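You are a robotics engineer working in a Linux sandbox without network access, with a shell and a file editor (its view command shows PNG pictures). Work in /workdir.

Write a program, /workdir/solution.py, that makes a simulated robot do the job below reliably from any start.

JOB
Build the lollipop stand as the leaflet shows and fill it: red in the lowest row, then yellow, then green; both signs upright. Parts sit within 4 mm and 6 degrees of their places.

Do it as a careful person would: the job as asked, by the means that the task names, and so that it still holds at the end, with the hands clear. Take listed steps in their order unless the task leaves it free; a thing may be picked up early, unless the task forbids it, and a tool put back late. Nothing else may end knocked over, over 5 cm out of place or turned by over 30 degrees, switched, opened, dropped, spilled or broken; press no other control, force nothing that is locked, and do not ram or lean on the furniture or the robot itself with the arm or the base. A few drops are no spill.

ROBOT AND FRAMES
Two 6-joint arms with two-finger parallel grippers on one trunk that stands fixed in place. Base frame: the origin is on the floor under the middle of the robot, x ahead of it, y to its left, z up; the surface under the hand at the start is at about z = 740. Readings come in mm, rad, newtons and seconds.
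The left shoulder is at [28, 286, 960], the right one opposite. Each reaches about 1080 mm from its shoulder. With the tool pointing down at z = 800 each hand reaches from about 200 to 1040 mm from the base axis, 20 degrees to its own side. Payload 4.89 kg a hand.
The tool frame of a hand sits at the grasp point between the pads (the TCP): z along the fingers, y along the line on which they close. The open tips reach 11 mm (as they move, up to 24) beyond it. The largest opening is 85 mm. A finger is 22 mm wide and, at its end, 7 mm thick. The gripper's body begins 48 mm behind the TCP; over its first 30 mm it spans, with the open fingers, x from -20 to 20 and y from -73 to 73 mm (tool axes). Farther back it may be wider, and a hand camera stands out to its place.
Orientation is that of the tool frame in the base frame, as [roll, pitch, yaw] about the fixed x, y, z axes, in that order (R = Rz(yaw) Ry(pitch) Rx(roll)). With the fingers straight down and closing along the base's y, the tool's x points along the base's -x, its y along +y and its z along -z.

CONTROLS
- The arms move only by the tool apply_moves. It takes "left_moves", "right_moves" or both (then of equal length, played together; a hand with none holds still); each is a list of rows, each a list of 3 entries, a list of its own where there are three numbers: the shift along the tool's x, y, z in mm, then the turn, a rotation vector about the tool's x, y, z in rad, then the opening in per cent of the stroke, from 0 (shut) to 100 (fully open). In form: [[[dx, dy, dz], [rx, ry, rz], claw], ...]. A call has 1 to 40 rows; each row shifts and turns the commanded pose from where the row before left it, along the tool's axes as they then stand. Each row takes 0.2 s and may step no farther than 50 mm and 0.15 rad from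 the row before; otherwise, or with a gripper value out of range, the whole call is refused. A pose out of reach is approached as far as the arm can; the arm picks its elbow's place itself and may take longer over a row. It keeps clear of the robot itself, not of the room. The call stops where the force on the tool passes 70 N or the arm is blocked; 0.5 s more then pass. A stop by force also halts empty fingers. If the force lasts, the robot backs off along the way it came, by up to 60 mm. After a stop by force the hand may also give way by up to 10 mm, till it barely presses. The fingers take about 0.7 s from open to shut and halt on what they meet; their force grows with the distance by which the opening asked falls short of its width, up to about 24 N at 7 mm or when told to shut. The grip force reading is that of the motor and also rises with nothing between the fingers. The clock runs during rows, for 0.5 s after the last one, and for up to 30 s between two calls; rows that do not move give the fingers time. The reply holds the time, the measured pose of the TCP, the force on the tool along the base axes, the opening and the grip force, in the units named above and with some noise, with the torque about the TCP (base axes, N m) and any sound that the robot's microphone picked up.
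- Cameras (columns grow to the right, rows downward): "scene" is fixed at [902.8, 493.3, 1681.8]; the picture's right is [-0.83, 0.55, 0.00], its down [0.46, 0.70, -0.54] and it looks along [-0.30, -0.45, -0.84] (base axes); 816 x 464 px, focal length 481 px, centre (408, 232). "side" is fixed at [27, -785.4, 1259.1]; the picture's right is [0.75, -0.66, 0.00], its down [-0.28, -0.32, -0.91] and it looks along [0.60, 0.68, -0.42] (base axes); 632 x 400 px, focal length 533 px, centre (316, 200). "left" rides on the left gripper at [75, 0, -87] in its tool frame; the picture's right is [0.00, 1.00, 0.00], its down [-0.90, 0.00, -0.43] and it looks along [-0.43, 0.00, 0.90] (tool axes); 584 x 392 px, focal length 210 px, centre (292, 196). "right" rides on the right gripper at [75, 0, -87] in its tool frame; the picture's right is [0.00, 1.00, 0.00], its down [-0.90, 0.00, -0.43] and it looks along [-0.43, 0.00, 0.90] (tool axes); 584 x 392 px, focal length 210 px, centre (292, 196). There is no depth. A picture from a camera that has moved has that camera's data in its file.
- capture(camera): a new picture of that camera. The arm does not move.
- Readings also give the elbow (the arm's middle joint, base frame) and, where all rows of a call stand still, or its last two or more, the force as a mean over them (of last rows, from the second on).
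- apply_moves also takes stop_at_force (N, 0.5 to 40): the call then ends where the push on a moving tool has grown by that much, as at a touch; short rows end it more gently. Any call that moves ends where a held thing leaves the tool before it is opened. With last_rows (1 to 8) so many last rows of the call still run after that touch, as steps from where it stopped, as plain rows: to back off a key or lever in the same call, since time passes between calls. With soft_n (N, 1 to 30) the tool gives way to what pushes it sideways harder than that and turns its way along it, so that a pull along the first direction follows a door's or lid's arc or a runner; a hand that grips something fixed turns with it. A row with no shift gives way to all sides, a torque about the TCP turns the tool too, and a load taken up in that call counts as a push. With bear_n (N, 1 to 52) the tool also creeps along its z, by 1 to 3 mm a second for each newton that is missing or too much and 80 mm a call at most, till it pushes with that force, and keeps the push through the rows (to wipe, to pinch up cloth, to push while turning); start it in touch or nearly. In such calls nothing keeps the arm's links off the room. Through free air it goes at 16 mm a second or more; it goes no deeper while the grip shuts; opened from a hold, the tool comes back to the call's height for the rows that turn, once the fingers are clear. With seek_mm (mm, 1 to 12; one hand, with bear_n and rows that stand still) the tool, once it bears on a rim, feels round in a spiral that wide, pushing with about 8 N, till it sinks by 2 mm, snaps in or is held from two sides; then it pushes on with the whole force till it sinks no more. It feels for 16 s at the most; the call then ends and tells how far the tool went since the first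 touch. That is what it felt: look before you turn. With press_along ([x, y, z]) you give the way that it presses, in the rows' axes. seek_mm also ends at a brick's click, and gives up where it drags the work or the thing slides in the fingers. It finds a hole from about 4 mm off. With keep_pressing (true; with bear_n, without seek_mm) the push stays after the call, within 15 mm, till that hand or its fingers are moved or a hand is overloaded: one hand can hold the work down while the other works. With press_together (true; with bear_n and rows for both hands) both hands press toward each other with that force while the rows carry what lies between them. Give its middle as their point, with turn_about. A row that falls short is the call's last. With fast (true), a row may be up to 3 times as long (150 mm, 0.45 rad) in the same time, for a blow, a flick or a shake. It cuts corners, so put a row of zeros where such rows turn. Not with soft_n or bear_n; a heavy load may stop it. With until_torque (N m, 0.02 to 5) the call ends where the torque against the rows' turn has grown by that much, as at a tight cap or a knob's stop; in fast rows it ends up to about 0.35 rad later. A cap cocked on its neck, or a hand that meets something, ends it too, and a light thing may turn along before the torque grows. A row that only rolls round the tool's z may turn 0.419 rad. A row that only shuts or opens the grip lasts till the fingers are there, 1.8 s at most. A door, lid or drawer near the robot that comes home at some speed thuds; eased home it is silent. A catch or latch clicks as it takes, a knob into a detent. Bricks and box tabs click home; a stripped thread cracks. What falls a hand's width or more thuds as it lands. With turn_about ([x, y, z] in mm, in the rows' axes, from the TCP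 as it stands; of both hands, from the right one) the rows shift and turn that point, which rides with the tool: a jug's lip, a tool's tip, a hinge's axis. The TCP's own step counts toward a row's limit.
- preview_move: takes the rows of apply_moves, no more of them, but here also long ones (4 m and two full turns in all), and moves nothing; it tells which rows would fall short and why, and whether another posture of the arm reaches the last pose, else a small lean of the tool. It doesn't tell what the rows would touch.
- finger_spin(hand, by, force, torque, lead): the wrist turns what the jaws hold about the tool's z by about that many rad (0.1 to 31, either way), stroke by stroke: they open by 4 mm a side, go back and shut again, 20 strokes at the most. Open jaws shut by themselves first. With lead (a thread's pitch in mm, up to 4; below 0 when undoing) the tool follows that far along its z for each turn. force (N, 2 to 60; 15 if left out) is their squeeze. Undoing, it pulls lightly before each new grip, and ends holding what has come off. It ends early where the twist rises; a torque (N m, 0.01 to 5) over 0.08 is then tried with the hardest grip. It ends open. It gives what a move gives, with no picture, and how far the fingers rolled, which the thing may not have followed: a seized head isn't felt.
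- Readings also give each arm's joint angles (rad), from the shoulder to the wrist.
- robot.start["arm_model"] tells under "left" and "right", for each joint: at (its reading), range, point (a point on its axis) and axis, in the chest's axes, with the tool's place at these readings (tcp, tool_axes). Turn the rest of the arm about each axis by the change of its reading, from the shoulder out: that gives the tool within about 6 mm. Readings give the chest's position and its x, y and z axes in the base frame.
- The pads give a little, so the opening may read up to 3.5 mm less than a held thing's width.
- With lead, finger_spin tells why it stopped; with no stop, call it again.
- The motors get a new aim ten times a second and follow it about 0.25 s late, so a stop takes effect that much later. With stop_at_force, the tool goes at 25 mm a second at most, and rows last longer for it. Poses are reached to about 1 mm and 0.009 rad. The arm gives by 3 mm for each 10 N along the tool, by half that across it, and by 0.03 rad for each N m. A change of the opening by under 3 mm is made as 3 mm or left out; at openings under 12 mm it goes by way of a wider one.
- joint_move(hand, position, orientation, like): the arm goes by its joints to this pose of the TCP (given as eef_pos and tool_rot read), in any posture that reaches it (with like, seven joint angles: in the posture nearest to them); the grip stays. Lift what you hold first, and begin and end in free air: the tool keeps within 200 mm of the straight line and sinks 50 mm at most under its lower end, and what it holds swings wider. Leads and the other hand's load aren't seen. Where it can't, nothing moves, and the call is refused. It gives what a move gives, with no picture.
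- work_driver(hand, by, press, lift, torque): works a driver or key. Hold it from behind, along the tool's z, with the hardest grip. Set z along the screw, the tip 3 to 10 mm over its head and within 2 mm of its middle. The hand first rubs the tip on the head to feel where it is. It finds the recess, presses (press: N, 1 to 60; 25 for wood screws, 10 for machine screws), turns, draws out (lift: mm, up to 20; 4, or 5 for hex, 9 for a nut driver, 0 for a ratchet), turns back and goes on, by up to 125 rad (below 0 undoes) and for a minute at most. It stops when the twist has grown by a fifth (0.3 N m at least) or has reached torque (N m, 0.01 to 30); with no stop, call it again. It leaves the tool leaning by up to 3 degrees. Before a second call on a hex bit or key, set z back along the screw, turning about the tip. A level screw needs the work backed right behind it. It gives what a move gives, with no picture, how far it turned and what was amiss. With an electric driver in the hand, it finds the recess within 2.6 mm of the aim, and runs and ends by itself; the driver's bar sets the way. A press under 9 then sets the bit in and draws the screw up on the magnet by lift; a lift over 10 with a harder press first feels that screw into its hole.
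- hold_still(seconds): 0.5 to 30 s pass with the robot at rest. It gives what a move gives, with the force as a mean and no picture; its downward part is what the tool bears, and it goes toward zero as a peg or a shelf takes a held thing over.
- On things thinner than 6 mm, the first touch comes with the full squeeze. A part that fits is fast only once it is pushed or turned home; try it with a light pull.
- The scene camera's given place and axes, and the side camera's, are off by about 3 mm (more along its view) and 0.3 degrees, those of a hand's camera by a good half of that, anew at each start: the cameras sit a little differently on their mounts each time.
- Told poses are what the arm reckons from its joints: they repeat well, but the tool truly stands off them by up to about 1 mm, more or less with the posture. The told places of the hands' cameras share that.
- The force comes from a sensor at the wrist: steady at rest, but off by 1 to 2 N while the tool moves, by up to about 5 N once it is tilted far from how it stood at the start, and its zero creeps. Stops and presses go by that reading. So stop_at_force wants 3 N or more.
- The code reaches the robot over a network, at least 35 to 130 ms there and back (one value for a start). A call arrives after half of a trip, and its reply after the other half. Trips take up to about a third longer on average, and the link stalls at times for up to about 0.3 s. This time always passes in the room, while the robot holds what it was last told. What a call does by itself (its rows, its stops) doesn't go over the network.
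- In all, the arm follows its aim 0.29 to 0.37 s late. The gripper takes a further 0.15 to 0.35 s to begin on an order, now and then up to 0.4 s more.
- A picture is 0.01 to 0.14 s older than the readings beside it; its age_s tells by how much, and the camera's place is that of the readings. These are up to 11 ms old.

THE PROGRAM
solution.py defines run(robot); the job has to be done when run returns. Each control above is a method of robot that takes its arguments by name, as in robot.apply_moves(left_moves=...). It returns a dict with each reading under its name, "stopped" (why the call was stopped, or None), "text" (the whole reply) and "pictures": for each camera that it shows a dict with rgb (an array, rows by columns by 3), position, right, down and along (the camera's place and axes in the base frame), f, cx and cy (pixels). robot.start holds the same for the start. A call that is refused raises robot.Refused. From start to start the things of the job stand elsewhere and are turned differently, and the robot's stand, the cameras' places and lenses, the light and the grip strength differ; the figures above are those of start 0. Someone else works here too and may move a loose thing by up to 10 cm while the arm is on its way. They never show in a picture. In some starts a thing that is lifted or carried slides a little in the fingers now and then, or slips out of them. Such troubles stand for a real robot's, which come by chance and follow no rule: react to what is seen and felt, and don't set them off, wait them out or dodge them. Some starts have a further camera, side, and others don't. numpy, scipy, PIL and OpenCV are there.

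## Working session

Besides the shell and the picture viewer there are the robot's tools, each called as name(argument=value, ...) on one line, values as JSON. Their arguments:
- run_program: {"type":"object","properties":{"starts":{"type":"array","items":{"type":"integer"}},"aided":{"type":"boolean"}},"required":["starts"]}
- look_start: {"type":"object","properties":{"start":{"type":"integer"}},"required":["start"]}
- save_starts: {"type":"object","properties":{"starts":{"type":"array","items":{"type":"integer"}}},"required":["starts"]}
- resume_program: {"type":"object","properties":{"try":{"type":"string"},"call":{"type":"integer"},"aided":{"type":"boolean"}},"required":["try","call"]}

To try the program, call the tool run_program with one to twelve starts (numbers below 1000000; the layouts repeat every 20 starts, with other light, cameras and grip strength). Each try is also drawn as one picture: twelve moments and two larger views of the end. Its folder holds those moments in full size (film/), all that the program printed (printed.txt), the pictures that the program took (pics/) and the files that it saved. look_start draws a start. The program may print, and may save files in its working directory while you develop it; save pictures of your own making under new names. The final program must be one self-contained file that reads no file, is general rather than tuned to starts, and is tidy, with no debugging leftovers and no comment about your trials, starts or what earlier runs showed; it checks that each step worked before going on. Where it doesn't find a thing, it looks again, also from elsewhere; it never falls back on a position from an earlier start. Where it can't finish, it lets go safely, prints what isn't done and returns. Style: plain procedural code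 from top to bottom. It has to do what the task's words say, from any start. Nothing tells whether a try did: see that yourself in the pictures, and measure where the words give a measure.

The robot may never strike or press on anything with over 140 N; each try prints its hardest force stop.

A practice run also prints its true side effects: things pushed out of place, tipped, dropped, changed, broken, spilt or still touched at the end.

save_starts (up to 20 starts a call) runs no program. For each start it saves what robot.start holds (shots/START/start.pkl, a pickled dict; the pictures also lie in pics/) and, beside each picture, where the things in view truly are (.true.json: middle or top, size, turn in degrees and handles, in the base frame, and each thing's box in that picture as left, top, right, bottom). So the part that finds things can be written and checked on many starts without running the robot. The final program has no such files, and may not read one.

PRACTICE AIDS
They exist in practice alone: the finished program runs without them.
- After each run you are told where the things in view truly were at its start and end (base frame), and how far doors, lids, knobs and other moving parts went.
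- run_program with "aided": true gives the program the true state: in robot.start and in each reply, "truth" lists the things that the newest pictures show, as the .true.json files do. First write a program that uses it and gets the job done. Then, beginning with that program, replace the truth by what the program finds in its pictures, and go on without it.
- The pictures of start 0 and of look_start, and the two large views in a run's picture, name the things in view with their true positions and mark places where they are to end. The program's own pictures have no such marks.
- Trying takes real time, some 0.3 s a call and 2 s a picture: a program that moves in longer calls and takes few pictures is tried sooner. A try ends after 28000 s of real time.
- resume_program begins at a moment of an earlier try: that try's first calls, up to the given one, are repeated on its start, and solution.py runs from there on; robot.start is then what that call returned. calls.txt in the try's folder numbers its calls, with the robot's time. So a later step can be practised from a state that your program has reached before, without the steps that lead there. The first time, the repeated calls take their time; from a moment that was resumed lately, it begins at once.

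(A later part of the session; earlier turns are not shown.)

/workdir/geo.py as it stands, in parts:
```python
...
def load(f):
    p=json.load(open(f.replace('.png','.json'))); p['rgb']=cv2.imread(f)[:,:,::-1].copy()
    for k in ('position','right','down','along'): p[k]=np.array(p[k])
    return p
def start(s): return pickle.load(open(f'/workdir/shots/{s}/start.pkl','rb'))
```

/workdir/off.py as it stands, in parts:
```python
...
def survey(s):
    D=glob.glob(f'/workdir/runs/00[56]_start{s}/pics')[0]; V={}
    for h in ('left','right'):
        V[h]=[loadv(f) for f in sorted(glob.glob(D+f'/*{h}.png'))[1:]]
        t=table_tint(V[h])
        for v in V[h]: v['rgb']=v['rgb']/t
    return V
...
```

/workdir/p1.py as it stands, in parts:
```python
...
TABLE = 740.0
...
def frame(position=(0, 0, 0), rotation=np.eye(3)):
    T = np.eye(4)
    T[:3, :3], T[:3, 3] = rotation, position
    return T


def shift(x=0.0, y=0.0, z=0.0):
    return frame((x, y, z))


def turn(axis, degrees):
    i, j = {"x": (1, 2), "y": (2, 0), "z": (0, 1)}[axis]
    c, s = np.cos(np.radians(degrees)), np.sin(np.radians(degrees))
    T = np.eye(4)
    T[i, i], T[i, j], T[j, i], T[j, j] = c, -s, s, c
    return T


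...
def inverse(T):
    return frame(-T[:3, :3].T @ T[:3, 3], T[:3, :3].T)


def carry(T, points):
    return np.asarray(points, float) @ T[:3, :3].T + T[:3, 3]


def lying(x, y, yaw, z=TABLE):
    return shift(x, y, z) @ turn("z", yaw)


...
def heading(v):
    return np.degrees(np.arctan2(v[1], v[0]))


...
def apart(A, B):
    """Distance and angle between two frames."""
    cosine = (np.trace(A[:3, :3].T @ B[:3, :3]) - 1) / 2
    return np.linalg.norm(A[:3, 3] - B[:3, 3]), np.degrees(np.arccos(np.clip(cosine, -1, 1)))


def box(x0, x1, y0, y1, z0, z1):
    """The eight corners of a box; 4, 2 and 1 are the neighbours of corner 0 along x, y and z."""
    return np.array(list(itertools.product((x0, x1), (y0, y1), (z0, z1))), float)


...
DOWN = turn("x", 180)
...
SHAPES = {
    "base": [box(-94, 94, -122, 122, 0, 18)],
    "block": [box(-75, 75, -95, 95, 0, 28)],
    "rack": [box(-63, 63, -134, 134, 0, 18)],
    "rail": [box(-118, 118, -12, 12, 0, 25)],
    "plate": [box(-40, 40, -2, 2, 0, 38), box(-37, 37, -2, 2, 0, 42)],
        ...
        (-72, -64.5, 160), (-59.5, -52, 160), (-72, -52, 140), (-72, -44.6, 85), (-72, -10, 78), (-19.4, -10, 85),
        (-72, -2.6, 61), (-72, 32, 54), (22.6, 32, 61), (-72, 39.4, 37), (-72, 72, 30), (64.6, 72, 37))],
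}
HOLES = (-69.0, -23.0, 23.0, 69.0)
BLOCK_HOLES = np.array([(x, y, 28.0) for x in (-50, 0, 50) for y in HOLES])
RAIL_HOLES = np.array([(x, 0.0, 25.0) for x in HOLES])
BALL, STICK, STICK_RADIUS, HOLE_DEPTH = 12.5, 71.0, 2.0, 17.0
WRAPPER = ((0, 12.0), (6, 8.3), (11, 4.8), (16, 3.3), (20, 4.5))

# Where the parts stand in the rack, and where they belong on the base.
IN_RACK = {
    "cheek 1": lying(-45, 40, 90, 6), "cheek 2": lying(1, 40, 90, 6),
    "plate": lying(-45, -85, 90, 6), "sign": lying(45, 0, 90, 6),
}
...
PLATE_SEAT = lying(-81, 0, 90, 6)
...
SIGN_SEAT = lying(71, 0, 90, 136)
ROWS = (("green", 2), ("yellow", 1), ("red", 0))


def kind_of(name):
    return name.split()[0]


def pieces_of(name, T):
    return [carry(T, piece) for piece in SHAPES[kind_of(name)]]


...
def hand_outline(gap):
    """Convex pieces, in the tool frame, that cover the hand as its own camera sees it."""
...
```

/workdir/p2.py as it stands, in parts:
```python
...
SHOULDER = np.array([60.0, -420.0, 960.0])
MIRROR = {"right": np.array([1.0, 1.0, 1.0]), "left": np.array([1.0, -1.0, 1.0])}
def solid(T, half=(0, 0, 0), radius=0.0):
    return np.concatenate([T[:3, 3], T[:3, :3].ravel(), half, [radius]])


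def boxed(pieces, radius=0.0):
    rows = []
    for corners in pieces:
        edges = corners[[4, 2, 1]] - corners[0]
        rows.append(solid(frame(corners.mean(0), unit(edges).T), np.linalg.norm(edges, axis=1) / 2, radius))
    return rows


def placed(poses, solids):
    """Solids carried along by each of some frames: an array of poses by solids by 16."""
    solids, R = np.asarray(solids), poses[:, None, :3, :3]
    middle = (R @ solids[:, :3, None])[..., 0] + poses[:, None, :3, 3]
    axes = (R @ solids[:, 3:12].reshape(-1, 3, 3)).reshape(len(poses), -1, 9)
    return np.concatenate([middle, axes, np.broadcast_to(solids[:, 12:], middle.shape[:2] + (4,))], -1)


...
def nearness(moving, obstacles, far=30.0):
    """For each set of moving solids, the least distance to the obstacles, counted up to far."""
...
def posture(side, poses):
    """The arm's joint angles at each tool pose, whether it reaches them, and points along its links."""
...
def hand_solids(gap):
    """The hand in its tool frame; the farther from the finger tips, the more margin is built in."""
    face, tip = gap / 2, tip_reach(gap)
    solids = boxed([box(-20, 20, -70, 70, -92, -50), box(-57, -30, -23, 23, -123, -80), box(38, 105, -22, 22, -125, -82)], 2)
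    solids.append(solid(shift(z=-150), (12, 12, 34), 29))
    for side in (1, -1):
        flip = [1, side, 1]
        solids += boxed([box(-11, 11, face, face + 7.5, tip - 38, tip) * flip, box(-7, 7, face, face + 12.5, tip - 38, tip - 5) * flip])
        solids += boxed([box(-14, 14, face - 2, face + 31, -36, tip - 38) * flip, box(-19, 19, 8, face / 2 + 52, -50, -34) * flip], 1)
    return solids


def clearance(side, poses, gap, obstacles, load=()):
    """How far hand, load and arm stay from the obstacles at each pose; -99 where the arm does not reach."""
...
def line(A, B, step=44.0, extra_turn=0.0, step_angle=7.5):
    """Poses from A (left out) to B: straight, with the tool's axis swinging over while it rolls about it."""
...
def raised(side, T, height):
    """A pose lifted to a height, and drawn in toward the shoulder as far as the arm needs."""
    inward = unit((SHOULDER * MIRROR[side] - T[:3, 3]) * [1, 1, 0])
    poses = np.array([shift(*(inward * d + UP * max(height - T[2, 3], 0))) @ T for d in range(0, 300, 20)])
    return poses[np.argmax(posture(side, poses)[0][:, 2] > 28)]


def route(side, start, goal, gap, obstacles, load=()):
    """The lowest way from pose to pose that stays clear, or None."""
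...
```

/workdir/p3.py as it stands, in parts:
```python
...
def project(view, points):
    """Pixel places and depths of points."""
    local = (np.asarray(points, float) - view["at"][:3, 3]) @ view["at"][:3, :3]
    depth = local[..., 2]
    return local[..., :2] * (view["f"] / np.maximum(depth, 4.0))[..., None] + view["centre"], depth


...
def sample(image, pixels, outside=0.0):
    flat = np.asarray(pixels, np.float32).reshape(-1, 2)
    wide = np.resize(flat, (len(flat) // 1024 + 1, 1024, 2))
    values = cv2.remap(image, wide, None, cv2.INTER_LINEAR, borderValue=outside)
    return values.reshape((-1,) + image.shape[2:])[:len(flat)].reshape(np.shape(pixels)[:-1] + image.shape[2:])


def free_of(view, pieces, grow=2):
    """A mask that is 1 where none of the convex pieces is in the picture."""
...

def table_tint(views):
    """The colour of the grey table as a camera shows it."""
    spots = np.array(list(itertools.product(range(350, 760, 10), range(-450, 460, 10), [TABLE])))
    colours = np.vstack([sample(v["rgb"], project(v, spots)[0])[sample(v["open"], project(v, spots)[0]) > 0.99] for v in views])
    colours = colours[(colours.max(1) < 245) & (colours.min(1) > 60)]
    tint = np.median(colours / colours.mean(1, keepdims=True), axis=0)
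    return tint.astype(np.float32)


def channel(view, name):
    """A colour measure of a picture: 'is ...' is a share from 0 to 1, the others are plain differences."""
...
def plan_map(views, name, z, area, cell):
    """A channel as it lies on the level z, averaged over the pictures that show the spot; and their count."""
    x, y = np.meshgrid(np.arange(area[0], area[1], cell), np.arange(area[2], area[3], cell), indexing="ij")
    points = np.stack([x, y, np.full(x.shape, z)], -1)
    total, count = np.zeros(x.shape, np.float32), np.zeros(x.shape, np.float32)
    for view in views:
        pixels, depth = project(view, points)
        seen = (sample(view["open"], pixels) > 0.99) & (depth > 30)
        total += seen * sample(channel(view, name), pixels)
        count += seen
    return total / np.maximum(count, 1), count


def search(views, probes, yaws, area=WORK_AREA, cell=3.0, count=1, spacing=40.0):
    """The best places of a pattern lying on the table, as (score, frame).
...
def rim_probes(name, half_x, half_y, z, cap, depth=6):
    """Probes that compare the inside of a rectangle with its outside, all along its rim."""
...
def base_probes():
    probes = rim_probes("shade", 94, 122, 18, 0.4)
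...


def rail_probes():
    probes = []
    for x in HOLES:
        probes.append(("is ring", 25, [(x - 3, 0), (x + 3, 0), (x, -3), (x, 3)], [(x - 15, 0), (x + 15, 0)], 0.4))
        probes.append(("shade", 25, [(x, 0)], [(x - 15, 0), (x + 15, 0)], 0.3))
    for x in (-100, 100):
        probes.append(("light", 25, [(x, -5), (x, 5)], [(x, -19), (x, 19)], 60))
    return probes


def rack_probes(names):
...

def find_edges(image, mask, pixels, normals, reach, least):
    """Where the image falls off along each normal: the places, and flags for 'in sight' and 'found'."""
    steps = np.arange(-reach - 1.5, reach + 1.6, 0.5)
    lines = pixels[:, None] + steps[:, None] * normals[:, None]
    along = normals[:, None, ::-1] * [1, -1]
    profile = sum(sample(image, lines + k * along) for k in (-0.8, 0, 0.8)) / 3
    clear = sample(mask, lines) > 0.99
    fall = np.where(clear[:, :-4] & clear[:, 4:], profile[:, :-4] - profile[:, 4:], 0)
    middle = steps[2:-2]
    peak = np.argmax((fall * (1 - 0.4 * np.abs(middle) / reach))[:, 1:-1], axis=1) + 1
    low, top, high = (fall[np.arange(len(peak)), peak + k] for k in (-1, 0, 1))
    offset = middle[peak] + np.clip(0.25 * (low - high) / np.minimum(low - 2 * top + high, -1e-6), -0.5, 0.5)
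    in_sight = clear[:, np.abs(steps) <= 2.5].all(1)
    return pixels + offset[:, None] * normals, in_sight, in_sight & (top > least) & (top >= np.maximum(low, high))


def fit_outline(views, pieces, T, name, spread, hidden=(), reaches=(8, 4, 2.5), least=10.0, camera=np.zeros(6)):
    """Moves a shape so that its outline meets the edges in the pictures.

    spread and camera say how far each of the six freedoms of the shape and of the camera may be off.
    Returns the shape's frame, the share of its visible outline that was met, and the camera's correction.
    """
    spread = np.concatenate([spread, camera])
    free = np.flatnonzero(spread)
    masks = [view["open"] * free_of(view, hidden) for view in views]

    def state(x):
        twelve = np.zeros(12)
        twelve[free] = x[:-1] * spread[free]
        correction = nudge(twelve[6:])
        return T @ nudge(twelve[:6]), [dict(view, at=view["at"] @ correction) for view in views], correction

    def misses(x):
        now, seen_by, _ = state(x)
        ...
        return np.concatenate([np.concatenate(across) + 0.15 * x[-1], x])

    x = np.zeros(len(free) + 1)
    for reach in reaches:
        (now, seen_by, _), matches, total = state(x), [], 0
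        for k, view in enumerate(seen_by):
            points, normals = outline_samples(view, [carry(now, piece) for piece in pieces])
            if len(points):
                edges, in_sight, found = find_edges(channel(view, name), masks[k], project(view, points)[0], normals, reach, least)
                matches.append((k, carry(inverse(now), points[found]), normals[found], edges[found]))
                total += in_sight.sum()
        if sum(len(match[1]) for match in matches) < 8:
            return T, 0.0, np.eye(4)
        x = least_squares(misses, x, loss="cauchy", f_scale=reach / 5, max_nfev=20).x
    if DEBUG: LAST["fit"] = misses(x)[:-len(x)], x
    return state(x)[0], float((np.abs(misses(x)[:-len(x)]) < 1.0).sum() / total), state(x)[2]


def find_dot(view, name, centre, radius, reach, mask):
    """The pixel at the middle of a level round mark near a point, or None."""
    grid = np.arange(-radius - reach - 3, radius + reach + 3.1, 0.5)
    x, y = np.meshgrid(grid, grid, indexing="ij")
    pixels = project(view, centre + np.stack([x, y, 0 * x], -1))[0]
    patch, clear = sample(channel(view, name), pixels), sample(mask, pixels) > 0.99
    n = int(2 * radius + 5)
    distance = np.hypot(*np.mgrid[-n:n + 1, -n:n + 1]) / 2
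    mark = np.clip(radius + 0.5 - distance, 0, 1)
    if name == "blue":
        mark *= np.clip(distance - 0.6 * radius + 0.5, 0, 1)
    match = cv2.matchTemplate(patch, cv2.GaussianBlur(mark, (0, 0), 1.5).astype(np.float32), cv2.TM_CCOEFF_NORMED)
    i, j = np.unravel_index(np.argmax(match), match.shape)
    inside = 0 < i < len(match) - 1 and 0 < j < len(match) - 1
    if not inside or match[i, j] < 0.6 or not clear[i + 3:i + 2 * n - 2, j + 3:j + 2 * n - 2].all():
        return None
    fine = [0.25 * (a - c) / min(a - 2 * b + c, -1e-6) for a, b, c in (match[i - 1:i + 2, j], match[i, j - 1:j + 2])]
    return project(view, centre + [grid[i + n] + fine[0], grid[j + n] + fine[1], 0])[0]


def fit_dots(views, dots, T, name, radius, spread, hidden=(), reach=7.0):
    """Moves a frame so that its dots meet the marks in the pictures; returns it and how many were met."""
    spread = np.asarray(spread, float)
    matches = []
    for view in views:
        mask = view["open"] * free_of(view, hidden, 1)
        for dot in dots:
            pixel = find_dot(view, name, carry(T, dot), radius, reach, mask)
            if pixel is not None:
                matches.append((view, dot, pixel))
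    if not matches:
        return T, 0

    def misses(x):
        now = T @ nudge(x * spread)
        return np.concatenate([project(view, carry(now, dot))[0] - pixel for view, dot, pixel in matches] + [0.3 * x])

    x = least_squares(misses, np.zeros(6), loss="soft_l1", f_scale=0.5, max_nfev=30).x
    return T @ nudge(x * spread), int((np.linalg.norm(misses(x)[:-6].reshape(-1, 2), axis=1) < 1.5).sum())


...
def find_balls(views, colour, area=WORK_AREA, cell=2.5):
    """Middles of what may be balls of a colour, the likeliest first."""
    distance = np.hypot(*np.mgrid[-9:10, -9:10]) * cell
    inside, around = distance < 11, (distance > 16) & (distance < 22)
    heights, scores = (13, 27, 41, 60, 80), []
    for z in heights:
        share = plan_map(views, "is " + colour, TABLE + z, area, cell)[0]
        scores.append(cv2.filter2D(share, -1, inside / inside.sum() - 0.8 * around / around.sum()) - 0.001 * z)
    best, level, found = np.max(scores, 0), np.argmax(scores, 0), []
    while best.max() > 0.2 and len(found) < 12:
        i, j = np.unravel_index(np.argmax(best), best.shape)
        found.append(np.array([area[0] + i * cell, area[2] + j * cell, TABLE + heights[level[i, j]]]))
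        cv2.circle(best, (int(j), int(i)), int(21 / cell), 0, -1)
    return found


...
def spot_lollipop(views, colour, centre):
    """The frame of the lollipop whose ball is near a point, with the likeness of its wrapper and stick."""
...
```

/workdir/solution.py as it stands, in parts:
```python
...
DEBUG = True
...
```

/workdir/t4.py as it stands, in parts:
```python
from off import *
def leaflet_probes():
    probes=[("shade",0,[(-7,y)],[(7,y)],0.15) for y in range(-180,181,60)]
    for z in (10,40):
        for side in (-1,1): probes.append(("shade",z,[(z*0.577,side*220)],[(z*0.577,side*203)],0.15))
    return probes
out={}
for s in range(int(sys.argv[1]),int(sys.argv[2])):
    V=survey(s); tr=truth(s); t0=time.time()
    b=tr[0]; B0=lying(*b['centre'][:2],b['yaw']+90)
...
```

```bash
cd /workdir && sleep 120; cat v/t4a.txt v/t4b.txt | cut -c1-260; python - <<'E'
from off import *
V=survey(0)
for h in V:
    for v in V[h]: print(h,v['tool'][:3,3],v['tool'][:3,2].round(2).tolist(),v['tool'][:3,0].round(2).tolist())
P=[pickle.load(open(f'shots/{s}/start.pkl','rb')) for s in range(20)]
for h in('left','right'):
    a=np.array([p[h+'_eef_pos'] for p in P]); print(h,a.min(0),a.max(0))
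print(P[0]['pictures']['left']['right'],P[0]['pictures']['left']['position'],P[0]['left_tool_rot'])
E
```

```text
6 leaf 1.00/0.85 [213.  179.1] 0
   r: (0.90 0.78 e2,-2 dip7) (0.90 0.80 e2,-3) (0.88 0.66 e1,1) (0.91 0.82 e1,2) (0.90 0.78 e2,-2 dip7) (0.88 0.66 e1,1) (0.88 0.66 e1,1)
   y: (0.91 0.83 e1,-3) (0.91 0.79 e1,2) (0.91 0.82 e1,-2) (0.90 0.78 e1,-3) (0.53 0.38 e153 z775 dip-12) (0.49 0.15 e157 z771 dip28) - (0.91 0.82 e1,-2) (0.48 0.30 e190 z772 dip26) (0.67 0.00 e40 dip57)
   g: (0.93 0.80 dip7) (0.92 0.80) (0.92 0.77) (0.92 0.65) (0.92 0.65) (0.92 0.77) (0.93 0.80 dip7) (0.92 0.77) t29
7 leaf 1.00/0.91 [221.2 157.5] 0
   r: (0.92 0.81 e0,2) (0.91 0.77 e1,-1) (0.90 0.80 e1,-30) (0.90 0.76 e2,-1) (0.90 0.76 e2,-1) (0.50 0.09 e244 z777 dip-35) (0.91 0.77 e1,-1)
   y: (0.93 0.76 e1,-3) (0.91 0.77 e2,-2 dip7) (0.91 0.51 e1,-2) (0.61 0.43 e240 z772 dip-13) (0.93 0.81 e1,2) (0.57 0.16 e229 z776 dip12) (0.56 0.33 e262 z781 dip-18) (0.59 0.46 e253 z773 dip-35) (0.91 0.51 e1,-2) (0.58 0.03 e235 z773 dip5) (0.91 0.77 e2,-2 d
   g: (0.94 0.79) (0.93 0.83) (0.91 0.73 dip7) (0.90 0.67) (0.93 0.83) (0.91 0.73 dip7) - (0.94 0.79) (0.90 0.67) (0.91 0.73 dip7) - (0.90 0.67) t40
8 leaf 1.00/0.88 [211.5 180.7] 0
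   r: (0.91 0.89 e1,1 dip7) (0.90 0.80 e2,3) (0.91 0.76 e1,-3 dip7) (0.89 0.73 e1,-3 dip7)
   y: (0.91 0.87 e1,-1) (0.89 0.82 e1,3) (0.95 0.89 e2,22 z782 dip23) (0.58 0.20 e32 z753 dip-46) (0.55 0.35 e404 z773 dip-14) (0.54 0.53 e411 z778 dip-15) (0.48 0.24 e447 z767 dip21) (0.91 0.87 e1,-1) (0.89 0.82 e1,3) (0.73 0.85 e40 dip79) (0.55 0.36 e404 z77
   g: (0.93 0.87) (0.92 0.77) (0.89 0.43) (0.90 0.81 dip6) (0.92 0.77) (0.93 0.87) (0.89 0.43) (0.52 0.45 z793 dip79) (0.90 0.81 dip6) (0.92 0.77) (0.90 0.81 dip6) t32
9 leaf 0.99/0.90 [216.  199.3] 0
   r: (0.90 0.78 e5,1 z755 dip6) (0.86 0.68 e2,-2 dip6) (0.86 0.75 e3,-2) (0.89 0.80 e2,3) (0.89 0.80 e2,3) - - (0.90 0.78 e5,1 z755 dip6)
   y: (0.90 0.81 e2,2) (0.90 0.79 e2,2 dip7) (0.90 0.85 e1,-2 dip7) (0.88 0.78 e1,2) (0.63 0.68 e216 z774 dip-22) (0.47 0.65 e216 z776 dip-14) (0.54 0.16 e204 z782 dip5) (0.90 0.81 e2,2) (0.63 0.67 e216 z774 dip-22) (0.90 0.79 e2,2 dip7)
   g: (0.91 0.78 dip5) (0.93 0.77 dip5) (0.92 0.79 dip5) (0.93 0.77 z757) (0.93 0.77 dip5) (0.92 0.79 dip5) (0.91 0.78 dip5) (0.93 0.77 z757) (0.91 0.78 dip5) t33
10 leaf 0.98/0.86 [212.2 169. ] 0
   r: (0.89 0.80 e2,-2) (0.86 0.78 e2,2) (0.82 0.47 e2,3 dip7) (0.86 0.72 e2,1) (0.82 0.47 e2,3 dip7) (0.86 0.72 e2,1) (0.50 0.23 e175 z781 dip-31)
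   y: (0.90 0.85 e1,-2) (0.88 0.71 e1,-3) (0.84 0.58 e3,4 dip6) (0.82 0.76 e5,1 dip14) (0.58 0.39 e290 z772 dip19) (0.55 0.35 e313 z758 dip13) (0.50 0.33 e330 z766 dip18) - (0.55 0.32 e306 z766 dip19) (0.82 0.76 e5,1 dip14)
   g: (0.92 0.75) (0.88 0.85) (0.83 0.76) (0.90 0.68 dip7) (0.88 0.85) (0.92 0.74) (0.83 0.76) (0.67 0.74 dip76) (0.84 0.76) - t34
11 leaf 1.00/0.89 [212.8 180.6] 0
   r: (0.89 0.92 e1,-3) (0.89 0.89 e1,2) (0.88 0.79 e1,4) (0.89 0.92 e2,2) (0.89 0.92 e1,-3) (0.45 0.26 e286 z754 dip-15) (0.49 0.31 e257 z801 dip-26) -
   y: (0.65 0.39 e462 z774 dip25) (0.89 0.82 e2,-2) (0.84 0.84 e1,172 dip7) (0.88 0.88 e1,3 dip7) (0.89 0.87 e1,3) (0.60 0.40 e460 z774 dip25) (0.60 0.40 e478 z774 dip-23) (0.88 0.88 e1,3 dip7) (0.89 0.87 e1,3) (0.54 0.10 e493 z763 dip7) (0.65 0.39 e462 z774 d
   g: (0.89 0.65 z780 dip32) (0.91 0.87 dip7) (0.91 0.82 dip7) (0.78 0.83 dip7) (0.89 0.65 z779 dip32) (0.78 0.83 dip7) (0.91 0.87 dip7) t32
12 leaf 0.99/0.88 [214.5 171.3] 0
   r: (0.90 0.76 e1,2) (0.92 0.33 e2,-5 dip5) (0.91 0.75 e2,-150) (0.88 0.80 e2,-3)
   y: (0.94 0.75 e0,2) (0.94 0.78 e1,-2 dip7) (0.93 0.80 e2,-2) (0.65 0.49 e378 z775 dip-35) (0.94 0.78 e1,2) (0.59 0.35 e390 z771 dip-20) (0.52 0.27 e412 z766 dip-1) (0.93 0.80 e2,-2) (0.94 0.78 e1,-2 dip7) (0.48 0.27 e399 z765 dip-2) (0.53 0.16 e100 z821 dip
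   g: (0.95 0.84) (0.94 0.80) (0.93 0.77) (0.92 0.73) (0.93 0.78) (0.92 0.73) (0.95 0.84) (0.95 0.84) (0.94 0.80) (0.67 0.46 z768 dip4) (0.95 0.84) (0.49 0.33 z796 dip46) t30
13 leaf 0.98/0.89 [215.3 175.2] 0
   r: (0.92 0.49 e1,-1) (0.89 0.57 e3,-3 dip2) (0.92 0.77 e1,-2) (0.91 0.78 e1,-2) (0.89 0.57 e3,-3 dip2)
   y: (0.94 0.76 e1,-172) (0.91 0.65 e1,-3) (0.93 0.80 e1,-2) (0.90 0.77 e2,3) (0.62 0.61 e438 z776 dip-9) (0.60 0.60 e443 z774 dip-15) (0.49 0.22 e481 z764 dip12) (0.91 0.65 e1,-3) (0.93 0.80 e1,-2) -
   g: (0.93 0.75 z782 dip33) (0.93 0.74) (0.92 0.76 dip7) (0.92 0.77) (0.93 0.74) (0.92 0.76 dip7) (0.92 0.77) (0.51 0.29 z824 dip-40) t25
14 leaf 0.99/0.92 [214.6 186.7] 0
   r: (0.92 0.88 e1,-3) (0.91 0.85 e1,-2) (0.84 0.64 e2,-2 dip7) (0.86 0.76 e2,3 dip7) (0.46 0.10 e450 z781 dip24)
   y: (0.63 0.48 e354 z769 dip-37) (0.90 0.81 e1,-2) (0.89 0.77 e2,2 dip6) (0.90 0.79 e1,3 dip7) (0.87 0.61 e1,3 dip7) (0.61 0.54 e351 z778 dip-19) (0.66 0.22 e344 z775 dip2) (0.62 0.54 e351 z778 dip-19) (0.52 0.42 e367 z784 dip-13) (0.63 0.50 e352 z770 dip-32
   g: (0.93 0.81) (0.92 0.81 dip6) (0.92 0.77 z754 dip1) (0.92 0.76) (0.92 0.77 z754 dip1) (0.92 0.76) (0.92 0.81 dip6) (0.92 0.76) t27
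15 leaf 1.00/0.87 [218.2 182.6] 0
   r: (0.91 0.92 e2,2) (0.87 0.88 e2,-2 dip6) (0.89 0.82 e2,-2) (0.88 0.93 e1,2) (0.88 0.93 e1,2) (0.87 0.88 e2,-2 dip6) (0.89 0.82 e2,-2) (0.48 0.17 e420 z767 dip-35) (0.91 0.92 e2,2) (0.50 0.18 e421 z768 dip-35) (0.91 0.92 e2,2)
   y: (0.90 0.84 e2,2) (0.88 0.82 e1,2) (0.90 0.79 e1,-3 dip7) (0.90 0.91 e2,2) (0.57 0.71 e272 z772 dip-8) (0.54 0.73 e271 z771 dip-11) (0.56 0.57 e279 z774 dip-19) (0.90 0.84 e2,2) (0.90 0.84 e2,2) -
   g: (0.89 0.76 dip6) (0.92 0.90) (0.90 0.85) (0.86 0.73 dip7) (0.89 0.76 dip6) (0.90 0.85) (0.86 0.73 dip7) - (0.89 0.76 dip6) t38
16 leaf 1.00/0.95 [210.7 182.3] 0
   r: (0.93 0.80 e2,116 z779 dip32) (0.91 0.86 e2,2) (0.90 0.84 e2,-3 dip7) (0.90 0.80 e1,2) (0.93 0.80 e2,116 z779 dip32) (0.90 0.84 e2,-3 dip7)
   y: (0.58 0.22 e186 z768 dip21) (0.63 0.29 e197 z773 dip-22) (0.89 0.79 e1,-2) (0.91 0.87 e2,-3 dip7) (0.60 0.27 e199 z771 dip-24) (0.90 0.92 e2,-3) (0.88 0.85 e1,-3 dip7) (0.61 0.09 e225 z769) (0.61 0.11 e225 z768 dip6) (0.89 0.79 e1,-2) (0.56 0.31 e202 z76
   g: (0.93 0.82 dip-19) (0.92 0.86) (0.91 0.87) (0.93 0.83) (0.93 0.83) (0.92 0.86) (0.93 0.82 dip-19) (0.91 0.87) - t29
17 leaf 1.00/0.85 [210.3 210. ] 0
   r: (0.96 0.24 e2,-55 z821 dip86) (0.88 0.81 e1,3 dip7) (0.88 0.49 e1,2) (0.87 0.84 e1,-3) (0.88 0.81 e1,3 dip7) (0.45 0.13 e492 z773 dip-19) - (0.68 0.46 e13,28 dip-21) -
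   y: (0.89 0.73 e1,-3) (0.61 0.24 e400 z772 dip29) (0.89 0.88 e1,3) (0.86 0.75 e1,-3 dip7) (0.56 0.58 e408 z777 dip-11) (0.86 0.84 e2,173) (0.48 0.31 e437 z764 dip11) (0.89 0.88 e1,3) (0.89 0.73 e1,-3)
   g: (0.91 0.81 dip7) (0.91 0.80 dip7) (0.91 0.70) (0.91 0.93) (0.91 0.81 dip7) (0.91 0.93) - - t31
18 leaf 0.99/0.87 [219.5 205.5] 0
   r: (0.90 0.71 e2,2 dip6) (0.91 0.78 e2,-2 dip6) (0.91 0.78 e1,-2) (0.79 0.60 e4,2 z757) (0.91 0.77 e2,-2 dip6) (0.91 0.78 e1,-2) (0.90 0.71 e2,2 dip6)
   y: (0.93 0.69 e1,-2 dip7) (0.93 0.76 e1,-2) (0.90 0.74 e2,3 dip6) (0.89 0.72 e2,2 dip7) (0.58 0.59 e335 z781 dip-9) (0.59 0.62 e344 z777 dip-15) (0.45 0.33 e365 z764 dip12) (0.93 0.69 e1,-2 dip7) (0.90 0.74 e2,3 dip6) (0.93 0.76 e1,-2) - -
   g: (0.93 0.79) (0.90 0.72 dip5) (0.91 0.73) (0.91 0.69 dip7) (0.90 0.72 dip5) (0.91 0.69 dip7) (0.93 0.79) - (0.53 0.46 z827 dip-17) - t32
19 leaf 0.99/0.97 [219.7 172.2] 0
   r: (0.90 0.78 e3,2) (0.91 0.83 e2,-3 dip6) (0.91 0.85 e2,3 dip6) (0.91 0.84 e3,2 dip6) (0.90 0.78 e3,2)
   y: (0.61 0.22 e421 z773 dip14) (0.63 0.29 e387 z778 dip-9) (0.91 0.84 e2,2 dip6) (0.88 0.75 e2,3 dip6) (0.90 0.78 e1,-2 dip7) (0.57 0.20 e417 z762 dip-3) (0.89 0.83 e1,3 dip7) (0.58 0.34 e408 z763 dip-12) (0.65 0.19 e414 z771 dip-14) (0.59 0.23 e392 z777 di
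   g: (0.91 0.83 dip5) (0.91 0.86 dip5) (0.93 0.81 dip6) (0.94 0.79) (0.94 0.79) (0.91 0.86 dip5) (0.91 0.83 dip5) (0.78 -0.01 dip13) (0.93 0.81 dip6) t31
left [ 559.9  259.8 1060.3] [-0.26, -0.0, -0.97] [-0.97, -0.0, 0.26]
left [ 739.8  260.  1059.9] [-0.0, -0.0, -1.0] [-1.0, -0.0, 0.0]
right [ 559.9 -400.6 1059.9] [-0.26, 0.0, -0.97] [-0.97, -0.0, 0.26]
right [ 740.4 -400.3 1059.1] [-0.0, -0.0, -1.0] [-1.0, -0.0, 0.0]
right [ 739.3  -99.7 1060. ] [0.0, 0.0, -1.0] [-1.0, 0.0, -0.0]
right [ 560.2 -101.1 1060.2] [-0.26, 0.0, -0.97] [-0.97, 0.0, 0.26]
left [523.   49.2 979.8] [ 698.1  367.4 1063.9]
right [ 531.5 -467.7  980.4] [ 711.4 -130.7 1088.3]
[-0.  1.  0.] [ 459.5  168.  1077. ] [-3.142, 0.0, -3.14]
```

```bash
cd /workdir && python - <<'E'
import re
s=open('p1.py').read()
s=s.replace('''        (-72, -2.6, 61), (-72, 32, 54), (22.6, 32, 61), (-72, 39.4, 37), (-72, 72, 30), (64.6, 72, 37))],
}
''','''        (-72, -2.6, 61), (-72, 32, 54), (22.6, 32, 61), (-72, 39.4, 37), (-72, 72, 30), (64.6, 72, 37))],
    # The leaflet, from the middle of its foot, with its prop, the carton beside it and the wall behind it.
    "leaflet": [carry(turn("y", 30), box(0, 6, -212, 212, 0, 308)), box(150, 260, -212, 212, 0, 268),
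                box(-5, 260, -640, -212, 0, 125), box(205, 400, -1100, 900, 0, 900)],
}
COLOURS = ("green", "yellow", "red")
SHAPES.update({colour: [box(-11, 11, -11, 11, -12, 12), box(-2, 2, -2, 2, 12, 71)] for colour in COLOURS})
''')
s=s.replace('ROWS = (("green", 2), ("yellow", 1), ("red", 0))\n','')
open('p1.py','w').write(s)
s=open('p2.py').read()
s=s.replace("box(-57, -30, -23, 23, -123, -80)","box(-57, -30, -23, 23, -123, -83)")
open('p2.py','w').write(s)
s=open('p3.py').read()
s=s.replace('''def rail_probes():''','''def leaflet_probes():
    probes = [("shade", 0, [(-7, y)], [(7, y)], 0.15) for y in range(-180, 181, 60)]
    for z, side in itertools.product((10, 40), (-1, 1)):
        probes.append(("shade", z, [(0.577 * z, 220 * side)], [(0.577 * z, 203 * side)], 0.15))
    return probes


def rail_probes():''')
s=s.replace('''def fit_outline(views, pieces, T, name, spread, hidden=(), reaches=(8, 4, 2.5), least=10.0, camera=np.zeros(6)):''','''def fit_outline(views, pieces, T, name, spread, reaches=(8, 4, 2.5), camera=np.zeros(6)):''')
s=s.replace('''    masks = [view["open"] * free_of(view, hidden) for view in views]
''','')
s=s.replace('''find_edges(channel(view, name), masks[k], project(view, points)[0], normals, reach, least)''','''find_edges(channel(view, name), view["open"], project(view, points)[0], normals, reach)''')
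s=s.replace("def find_edges(image, mask, pixels, normals, reach, least):","def find_edges(image, mask, pixels, normals, reach):").replace("(top > least)","(top > 10)")
s=s.replace('''    if DEBUG: LAST["fit"] = misses(x)[:-len(x)], x
''','')
s=s.replace("def find_dot(view, name, centre, radius, reach, mask):","def find_dot(view, name, centre, radius, reach):").replace('sample(mask, pixels) > 0.99\n    n = int(2','sample(view["open"], pixels) > 0.99\n    n = int(2')
s=s.replace("def fit_dots(views, dots, T, name, radius, spread, hidden=(), reach=7.0):","def fit_dots(views, dots, T, name, radius, spread, reach=7.0):")
s=s.replace('''        mask = view["open"] * free_of(view, hidden, 1)
''','').replace("radius, reach, mask)","radius, reach)")
s=s.replace('''def table_tint(views):''','''def without(view, pieces, grow=2):
    return dict(view, open=view["open"] * free_of(view, pieces, grow))


def table_tint(views):''')
s=s.replace("heights, scores = (13, 27, 41, 60, 80), []","heights, scores = (13, 27, 41, 55, 69, 82, 95, 117), []")
open('p3.py','w').write(s)
E
cat > p4.py <<'E'

# ---------------------------------------------------------------- moving and looking

class Setback(Exception):
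    """A step did not go as it should."""


SIDES = ("left", "right")
OTHER = {"left": "right", "right": "left"}
REST = {"left": lying(400, 600, 180, 1100) @ DOWN, "right": lying(400, -600, 180, 1100) @ DOWN}
TABLE_TOP = boxed([box(0, 1300, -900, 900, TABLE - 200, TABLE)])

hands = {}    # for each side: its pose, its opening, what it holds, and what is known of its camera
things = {}   # where each thing is believed to be
seats = {}    # for each thing that is in its place: its frame on the base


def solids_of(name, T):
    if kind_of(name) in COLOURS:
        return [solid(T, radius=BALL), solid(T @ shift(z=STICK / 2), (0, 0, STICK / 2 - 1), STICK_RADIUS)]
    return boxed(pieces_of(name, T))


def surroundings(side, but=None, world=None):
    """The solids of all things but one, and of the other arm at rest."""
    rest = REST[OTHER[side]][None]
    solids = list(placed(rest, hand_solids(85))[0]) + [solid(shift(*p), radius=75) for p in posture(OTHER[side], rest)[2][0]]
    return solids + [s for name, T in (world or things).items() if name != but for s in solids_of(name, T)]


def load_of(name, grasp, sag=0.0):
    """A held thing in the tool frame, together with the room into which it may sag."""
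    return solids_of(name, inverse(grasp)) + (solids_of(name, inverse(grasp) @ shift(z=-sag)) if sag else [])


def note(reply):
    for side, hand in hands.items():
        hand["pose"] = frame(reply[side + "_eef_pos"], Rotation.from_euler("xyz", reply[side + "_tool_rot"]).as_matrix())
        hand["gap"] = reply[side + "_finger_gap"]


def drive(robot, side, poses, opening=None, **options):
    """Leads a hand through poses that lie a row apart; returns why it was stopped, or None."""
    hand = hands[side]
    hand["opening"] = hand["opening"] if opening is None else opening
    for first in range(0, len(poses), 40):
        rows, aim = [], hand["pose"]
        for T in poses[first:first + 40]:
            step, aim = inverse(aim) @ T, T
            rows.append([step[:3, 3].tolist(), Rotation.from_matrix(step[:3, :3]).as_rotvec().tolist(), hand["opening"] / 0.85])
        reply = robot.apply_moves(**{side + "_moves": rows}, **options)
        note(reply)
        log(side, len(rows), options, reply, aim)  # dbg
        if hand["holds"] and hand["opening"] == 0 and hand["gap"] < hand["width"] - 2.5:
            hand["holds"] = None
            raise Setback("it slipped out of the fingers")
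        if reply["stopped"]:
            return reply["stopped"]
    return None


def slide(robot, side, goal, step=44.0, opening=None, **options):
    return drive(robot, side, line(hands[side]["pose"], goal, step), opening, **options)


def grip(robot, side, opening):
    drive(robot, side, [hands[side]["pose"]], opening)
    return hands[side]["gap"]


def go(robot, side, goal, opening=None, load=()):
    """Takes a hand to a pose by a clear way, after the other hand has made room."""
    hand = hands[side]
    if goal is not REST[side] and apart(hands[OTHER[side]]["pose"], REST[OTHER[side]])[0] > 15:
        go(robot, OTHER[side], REST[OTHER[side]], 85)
    way = route(side, hand["pose"], goal, hand["gap"], TABLE_TOP + surroundings(side, hand["holds"]), load)
    if way is None:
        raise Setback("there is no clear way")
    stop = drive(robot, side, way[:-1] + [way[-1]]) if opening is None else drive(robot, side, way, opening)
    if not stop and 1.5 < sum(apart(hand["pose"], goal)) < 25:
        stop = slide(robot, side, goal)
    if stop or sum(apart(hand["pose"], goal)) > 6:
        raise Setback(f"the arm did not get there ({stop})")


def camera_frame(picture):
    u, _, w = np.linalg.svd(np.array([picture["right"], picture["down"], picture["along"]], float).T)
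    return frame(picture["position"], u @ w)


def take_picture(robot, side):
    hand, reply = hands[side], robot.capture(camera=side)
    picture = reply["pictures"][side]
    told = camera_frame(picture)
    view = {"side": side, "rgb": picture["rgb"].astype(np.float32) / hand["tint"], "channels": {},
            "at": told @ hand["correction"], "tool": told @ inverse(hand["mount"]),
            "f": picture["f"], "centre": np.array([picture["cx"], picture["cy"]]) - 0.5}
    view["open"] = free_of(view, [carry(view["tool"], piece) for piece in hand_outline(hand["gap"])])
    snap(view, reply)  # dbg
    return view


def look(robot, side, point, azimuths, slope, distance):
    """Pictures of a point from each azimuth that can be reached, at about a slope from the vertical."""
    views = []
    for azimuth in azimuths:
        poses = np.array([lying(*point[:2], azimuth + swing, point[2]) @ turn("y", slope * share) @ shift(z=distance + extra)
                          @ turn("z", roll) @ turn("y", -11) @ DOWN @ shift(-75, 0, 87)
                          for share, swing, extra in ((1, 0, 0), (1, 15, 0), (1, -15, 0), (0.6, 0, 0), (0.6, 0, 50))
                          for roll in (0, 60, -60, 120, -120, 180)])
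        obstacles = TABLE_TOP + surroundings(side)
        for pose in poses[clearance(side, poses, 85, obstacles) > 20][:4]:
            if route(side, hands[side]["pose"], pose, 85, obstacles):
                go(robot, side, pose, 85)
                views.append(take_picture(robot, side))
                break
    return views


def by_reach(point):
    return sorted(SIDES, key=lambda side: np.linalg.norm(point - SHOULDER * MIRROR[side]))


def survey(robot, offset=(0, 0)):
    """Pictures of the whole table from above."""
    stations = {"left": ((560, 260, 15), (740, 260, 0)), "right": ((560, -400, 15), (740, -400, 0), (740, -100, 0), (560, -100, 15))}
    views = []
    for side in sorted(SIDES, key=lambda side: -apart(hands[side]["pose"], REST[side])[0]):
        for x, y, lean in stations[side]:
            go(robot, side, lying(x + offset[0], y + offset[1], 180, 1060) @ turn("y", -lean) @ DOWN, 85)
            views.append(take_picture(robot, side))
    return views


# ---------------------------------------------------------------- learning where things are

FLAT = (1, 1, 0, 0, 0, 0.25)
PAINT = {"cheek": "blue", "plate": "yellow", "sign": "pink", "rail": "white"}


def loose(kind):
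    return [name for name in things if kind_of(name) == kind and name not in seats]


def set_base(T):
    things["base"] = T
    things.update({name: T @ seat for name, seat in seats.items()})


def others(*names):
    """The pieces of all things that may hide something, but for the named ones."""
    return [piece for name, T in things.items() if name not in (*names, "base", "leaflet") for piece in pieces_of(name, T)]


def calibrate(robot, side):
    """Sees the base from four sides, which shows how the hand's camera really sits."""
    base, views = things["base"], []
    for swing in (-125, -45, 45, 125):
        azimuth = heading(base[:3, 3] - SHOULDER * MIRROR[side]) + 180 + swing
        go(robot, side, raised(side, lying(*base[:2, 3], azimuth, 940) @ shift(-40) @ DOWN, 940), 85)
        views.append(take_picture(robot, side))
    base, share, correction = fit_outline(views, SHAPES["base"], base, "dark", 20 * np.array(FLAT), (12, 6, 3, 2.5),
                                          camera=[1.2, 1.2, 2, 0.15, 0.15, 0.15])
    LOG("cal", side, round(share, 2), six(correction), six(base))  # dbg
    if share < 0.55:
        raise Setback("the base is not where it was seen")
    set_base(base)
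    return views, correction


def face_base(views):
    """Turns the base's frame so that its front is at the slot of the price plate."""
    def slot_depth(base):
        points = carry(base @ PLATE_SEAT, [[(x, y, 12) for x in range(-36, 37, 6)] for y in (-7, 0, 7)])
        shades = np.array([sample(channel(view, "shade"), project(view, points)[0], np.nan) for view in views])
        return np.nanmedian(shades[:, 1] - np.maximum(shades[:, 0], shades[:, 2]))

    LOG("slot", [slot_depth(things["base"] @ turn("z", yaw)) for yaw in (0, 180)])  # dbg
    set_base(max((things["base"] @ turn("z", yaw) for yaw in (0, 180)), key=slot_depth))


def find_rack(views, names):
    score, rack = search(views, rack_probes(names), range(0, 360, 3), cell=4)[0]
    LOG("rack", round(score, 2), six(rack))  # dbg
    if score < 0.55:
        raise Setback("the rack is not to be seen")
    things["rack"] = rack
    things.update({name: rack @ IN_RACK[name] for name in names})


def renew(kind, frames):
    """Replaces what is believed of the loose things of a kind."""
    for name in loose(kind):
        del things[name]
    for T in frames:
        things[next(f"{kind} {n}" for n in itertools.count(1) if f"{kind} {n}" not in things)] = T


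def find_rails(views):
    """Notes the loose rails; returns whether all were found."""
    taken = [things[name] for name in seats if kind_of(name) == "rail"]
    found = []
    for score, T in search(views, rail_probes(), range(0, 180, 2), count=12, spacing=15):
        T, rings = fit_dots(views, RAIL_HOLES, T, "blue", 6, 6 * np.array(FLAT), 5)
        LOG("rail", round(score, 2), rings, six(T))  # dbg
        clear = all(nearness(np.array([solids_of("rail", T)]), solids_of("rail", other))[0] > -8 for other in found + taken)
        if score > 0.55 and clear and len(found + taken) < 3:
            found.append(T)
        if len(found + taken) == 3:
            break
    renew("rail", found)
    return len(found + taken) == 3


def find_lollipops(views, colour):
    """Notes the loose lollipops of a colour; returns whether all were found."""
    taken = [things[name][:3, 3] for name in seats if kind_of(name) == colour]
    signs = [s for name in ("plate", "sign") if name in things for s in solids_of(name, things[name])]
    found = []
    for centre in find_balls(views, colour):
        known = taken + [T[:3, 3] for _, T in found]
        if sum(score > 1 for score, _ in found) + len(taken) >= 4:
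            break
        if centre[0] > things["leaflet"][0, 3] + 20 or any(np.linalg.norm(centre - other) < 20 for other in known):
            continue
        if signs and nearness(np.array([[solid(shift(*centre))]]), signs)[0] < 8:
            continue
        T, wrapper, stick = spot_lollipop(views, colour, centre)
        LOG(colour, centre, T[:3, 3], np.round(T[:3, 2], 2).tolist(), round(wrapper, 2), round(stick, 2))  # dbg
        if wrapper > 0.75 and stick > 0.15 and all(np.linalg.norm(T[:3, 3] - other) > 20 for other in known):
            found.append((wrapper + 0.3 * stick, T))
    renew(colour, [T for _, T in sorted(found, key=lambda entry: -entry[0])[:4 - len(taken)]])
    return len(found) + len(taken) >= 4


def learn_table(robot, offset):
    """Finds all things, and the tint and the true place of each hand's camera."""
    things.clear()
    for hand in hands.values():
        hand.update(tint=np.ones(3, np.float32), correction=np.eye(4))
    views = survey(robot, offset)
    for side in SIDES:
        hands[side]["tint"] = table_tint([view for view in views if view["side"] == side])
    views = [dict(view, rgb=view["rgb"] / hands[view["side"]]["tint"]) for view in views]
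    for name, probes, yaws, cell in (("leaflet", leaflet_probes(), range(-9, 10, 3), 4), ("base", base_probes(), range(0, 180, 3), 3),
                                     ("block", rim_probes("is wood", 75, 95, 28, 1, 9), range(0, 180, 4), 4)):
        score, things[name] = search(views, probes, yaws, cell=cell)[0]
        LOG(name, round(score, 2), six(things[name]))  # dbg
        if score < 0.55:
            raise Setback(f"the {name} is not to be seen")
    find_rack(views, list(IN_RACK))
    for side in sorted(SIDES, key=lambda side: -apart(hands[side]["pose"], REST[side])[0]):
        close, correction = calibrate(robot, side)
        hands[side]["correction"] = correction
        views = [dict(view, at=view["at"] @ correction) if view["side"] == side else view for view in views + close]
    face_base(views)
    things["block"] = fit_dots(views, BLOCK_HOLES, things["block"], "shade", 2.5, 20 * np.array(FLAT), 10)[0]
    if not all([find_rails(views)] + [find_lollipops(views, colour) for colour in COLOURS]):
        raise Setback("not all rails and lollipops are to be seen")
E
cat > dbg.py <<'E'

import json
LAST={}; META=[]
def LOG(*a):
    with open('log.txt','a') as f: print(*a,file=f)
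np.set_printoptions(precision=1, suppress=True, linewidth=200)
def six(T):
    return np.concatenate([T[:3, 3], Rotation.from_matrix(T[:3, :3]).as_rotvec(degrees=True)])
def log(side, n, options, reply, aim):
    h = hands[side]; LAST['r']=reply; LAST['n']=LAST.get('n',0)+1
    o={k:v for k,v in options.items() if k!='press_along'}
    LOG(f"   .{LAST['n']} {side[0]} t{reply['time']:.0f} n{n} {o or ''} at{h['pose'][:3,3]} err{six(inverse(aim) @ h['pose'])} F{reply[side + '_wrist_force']} gap{h['gap']}",
          reply['stopped'] or '', [l for l in reply['text'].split('\n') if 'sound' in l.lower() or 'seek' in l.lower()] or '')
def truths(reply=None):
    t=(reply or LAST['r']).get('truth') or []
    return t['things'] if isinstance(t,dict) else t
def snap(view, reply):
    import sys
    LAST['n']=LAST.get('n',0)+1; LAST['p']=reply
    f=sys._getframe(2); who=f.f_code.co_name+'<'+f.f_back.f_code.co_name
    h=hands[view['side']]
    LOG(f"   #{LAST['n']} picture {len(META)} {who}")
    META.append(dict(n=LAST['n'],side=view['side'],who=who,at=view['at'].tolist(),tool=view['tool'].tolist(),gap=h['gap'],tint=h['tint'].tolist(),holds=h['holds'],
        things={k:v.round(4).tolist() for k,v in things.items()},seats=list(seats),truth=[{a:x[a] for a in('name','centre','yaw','tilt')} for x in truths(reply)]))
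    with open('meta.jsonl','a') as g: g.write(json.dumps(META[-1])+'\n')
TRUE={'cheek':('stepped cheek',80),'plate':('price plate',21),'rail':('white rail',12.5),'sign':('pink sign',47.5),'red':('strawberry lollipop',29),'yellow':('lemon lollipop',29),'base':('stand base',9),'green':('x',0)}
def off(name,T):
    n,z=TRUE[kind_of(name)]; E=T@shift(z=z); c=[t for t in truths(LAST['p']) if t['name']==n]
    if not c: return ''
    x=min(c,key=lambda x:np.linalg.norm(x['centre']-E[:3,3]))
    return f"truth{carry(inverse(E),x['centre'])}t{x['tilt']}"
E
echo ok
```

```text
ok
```

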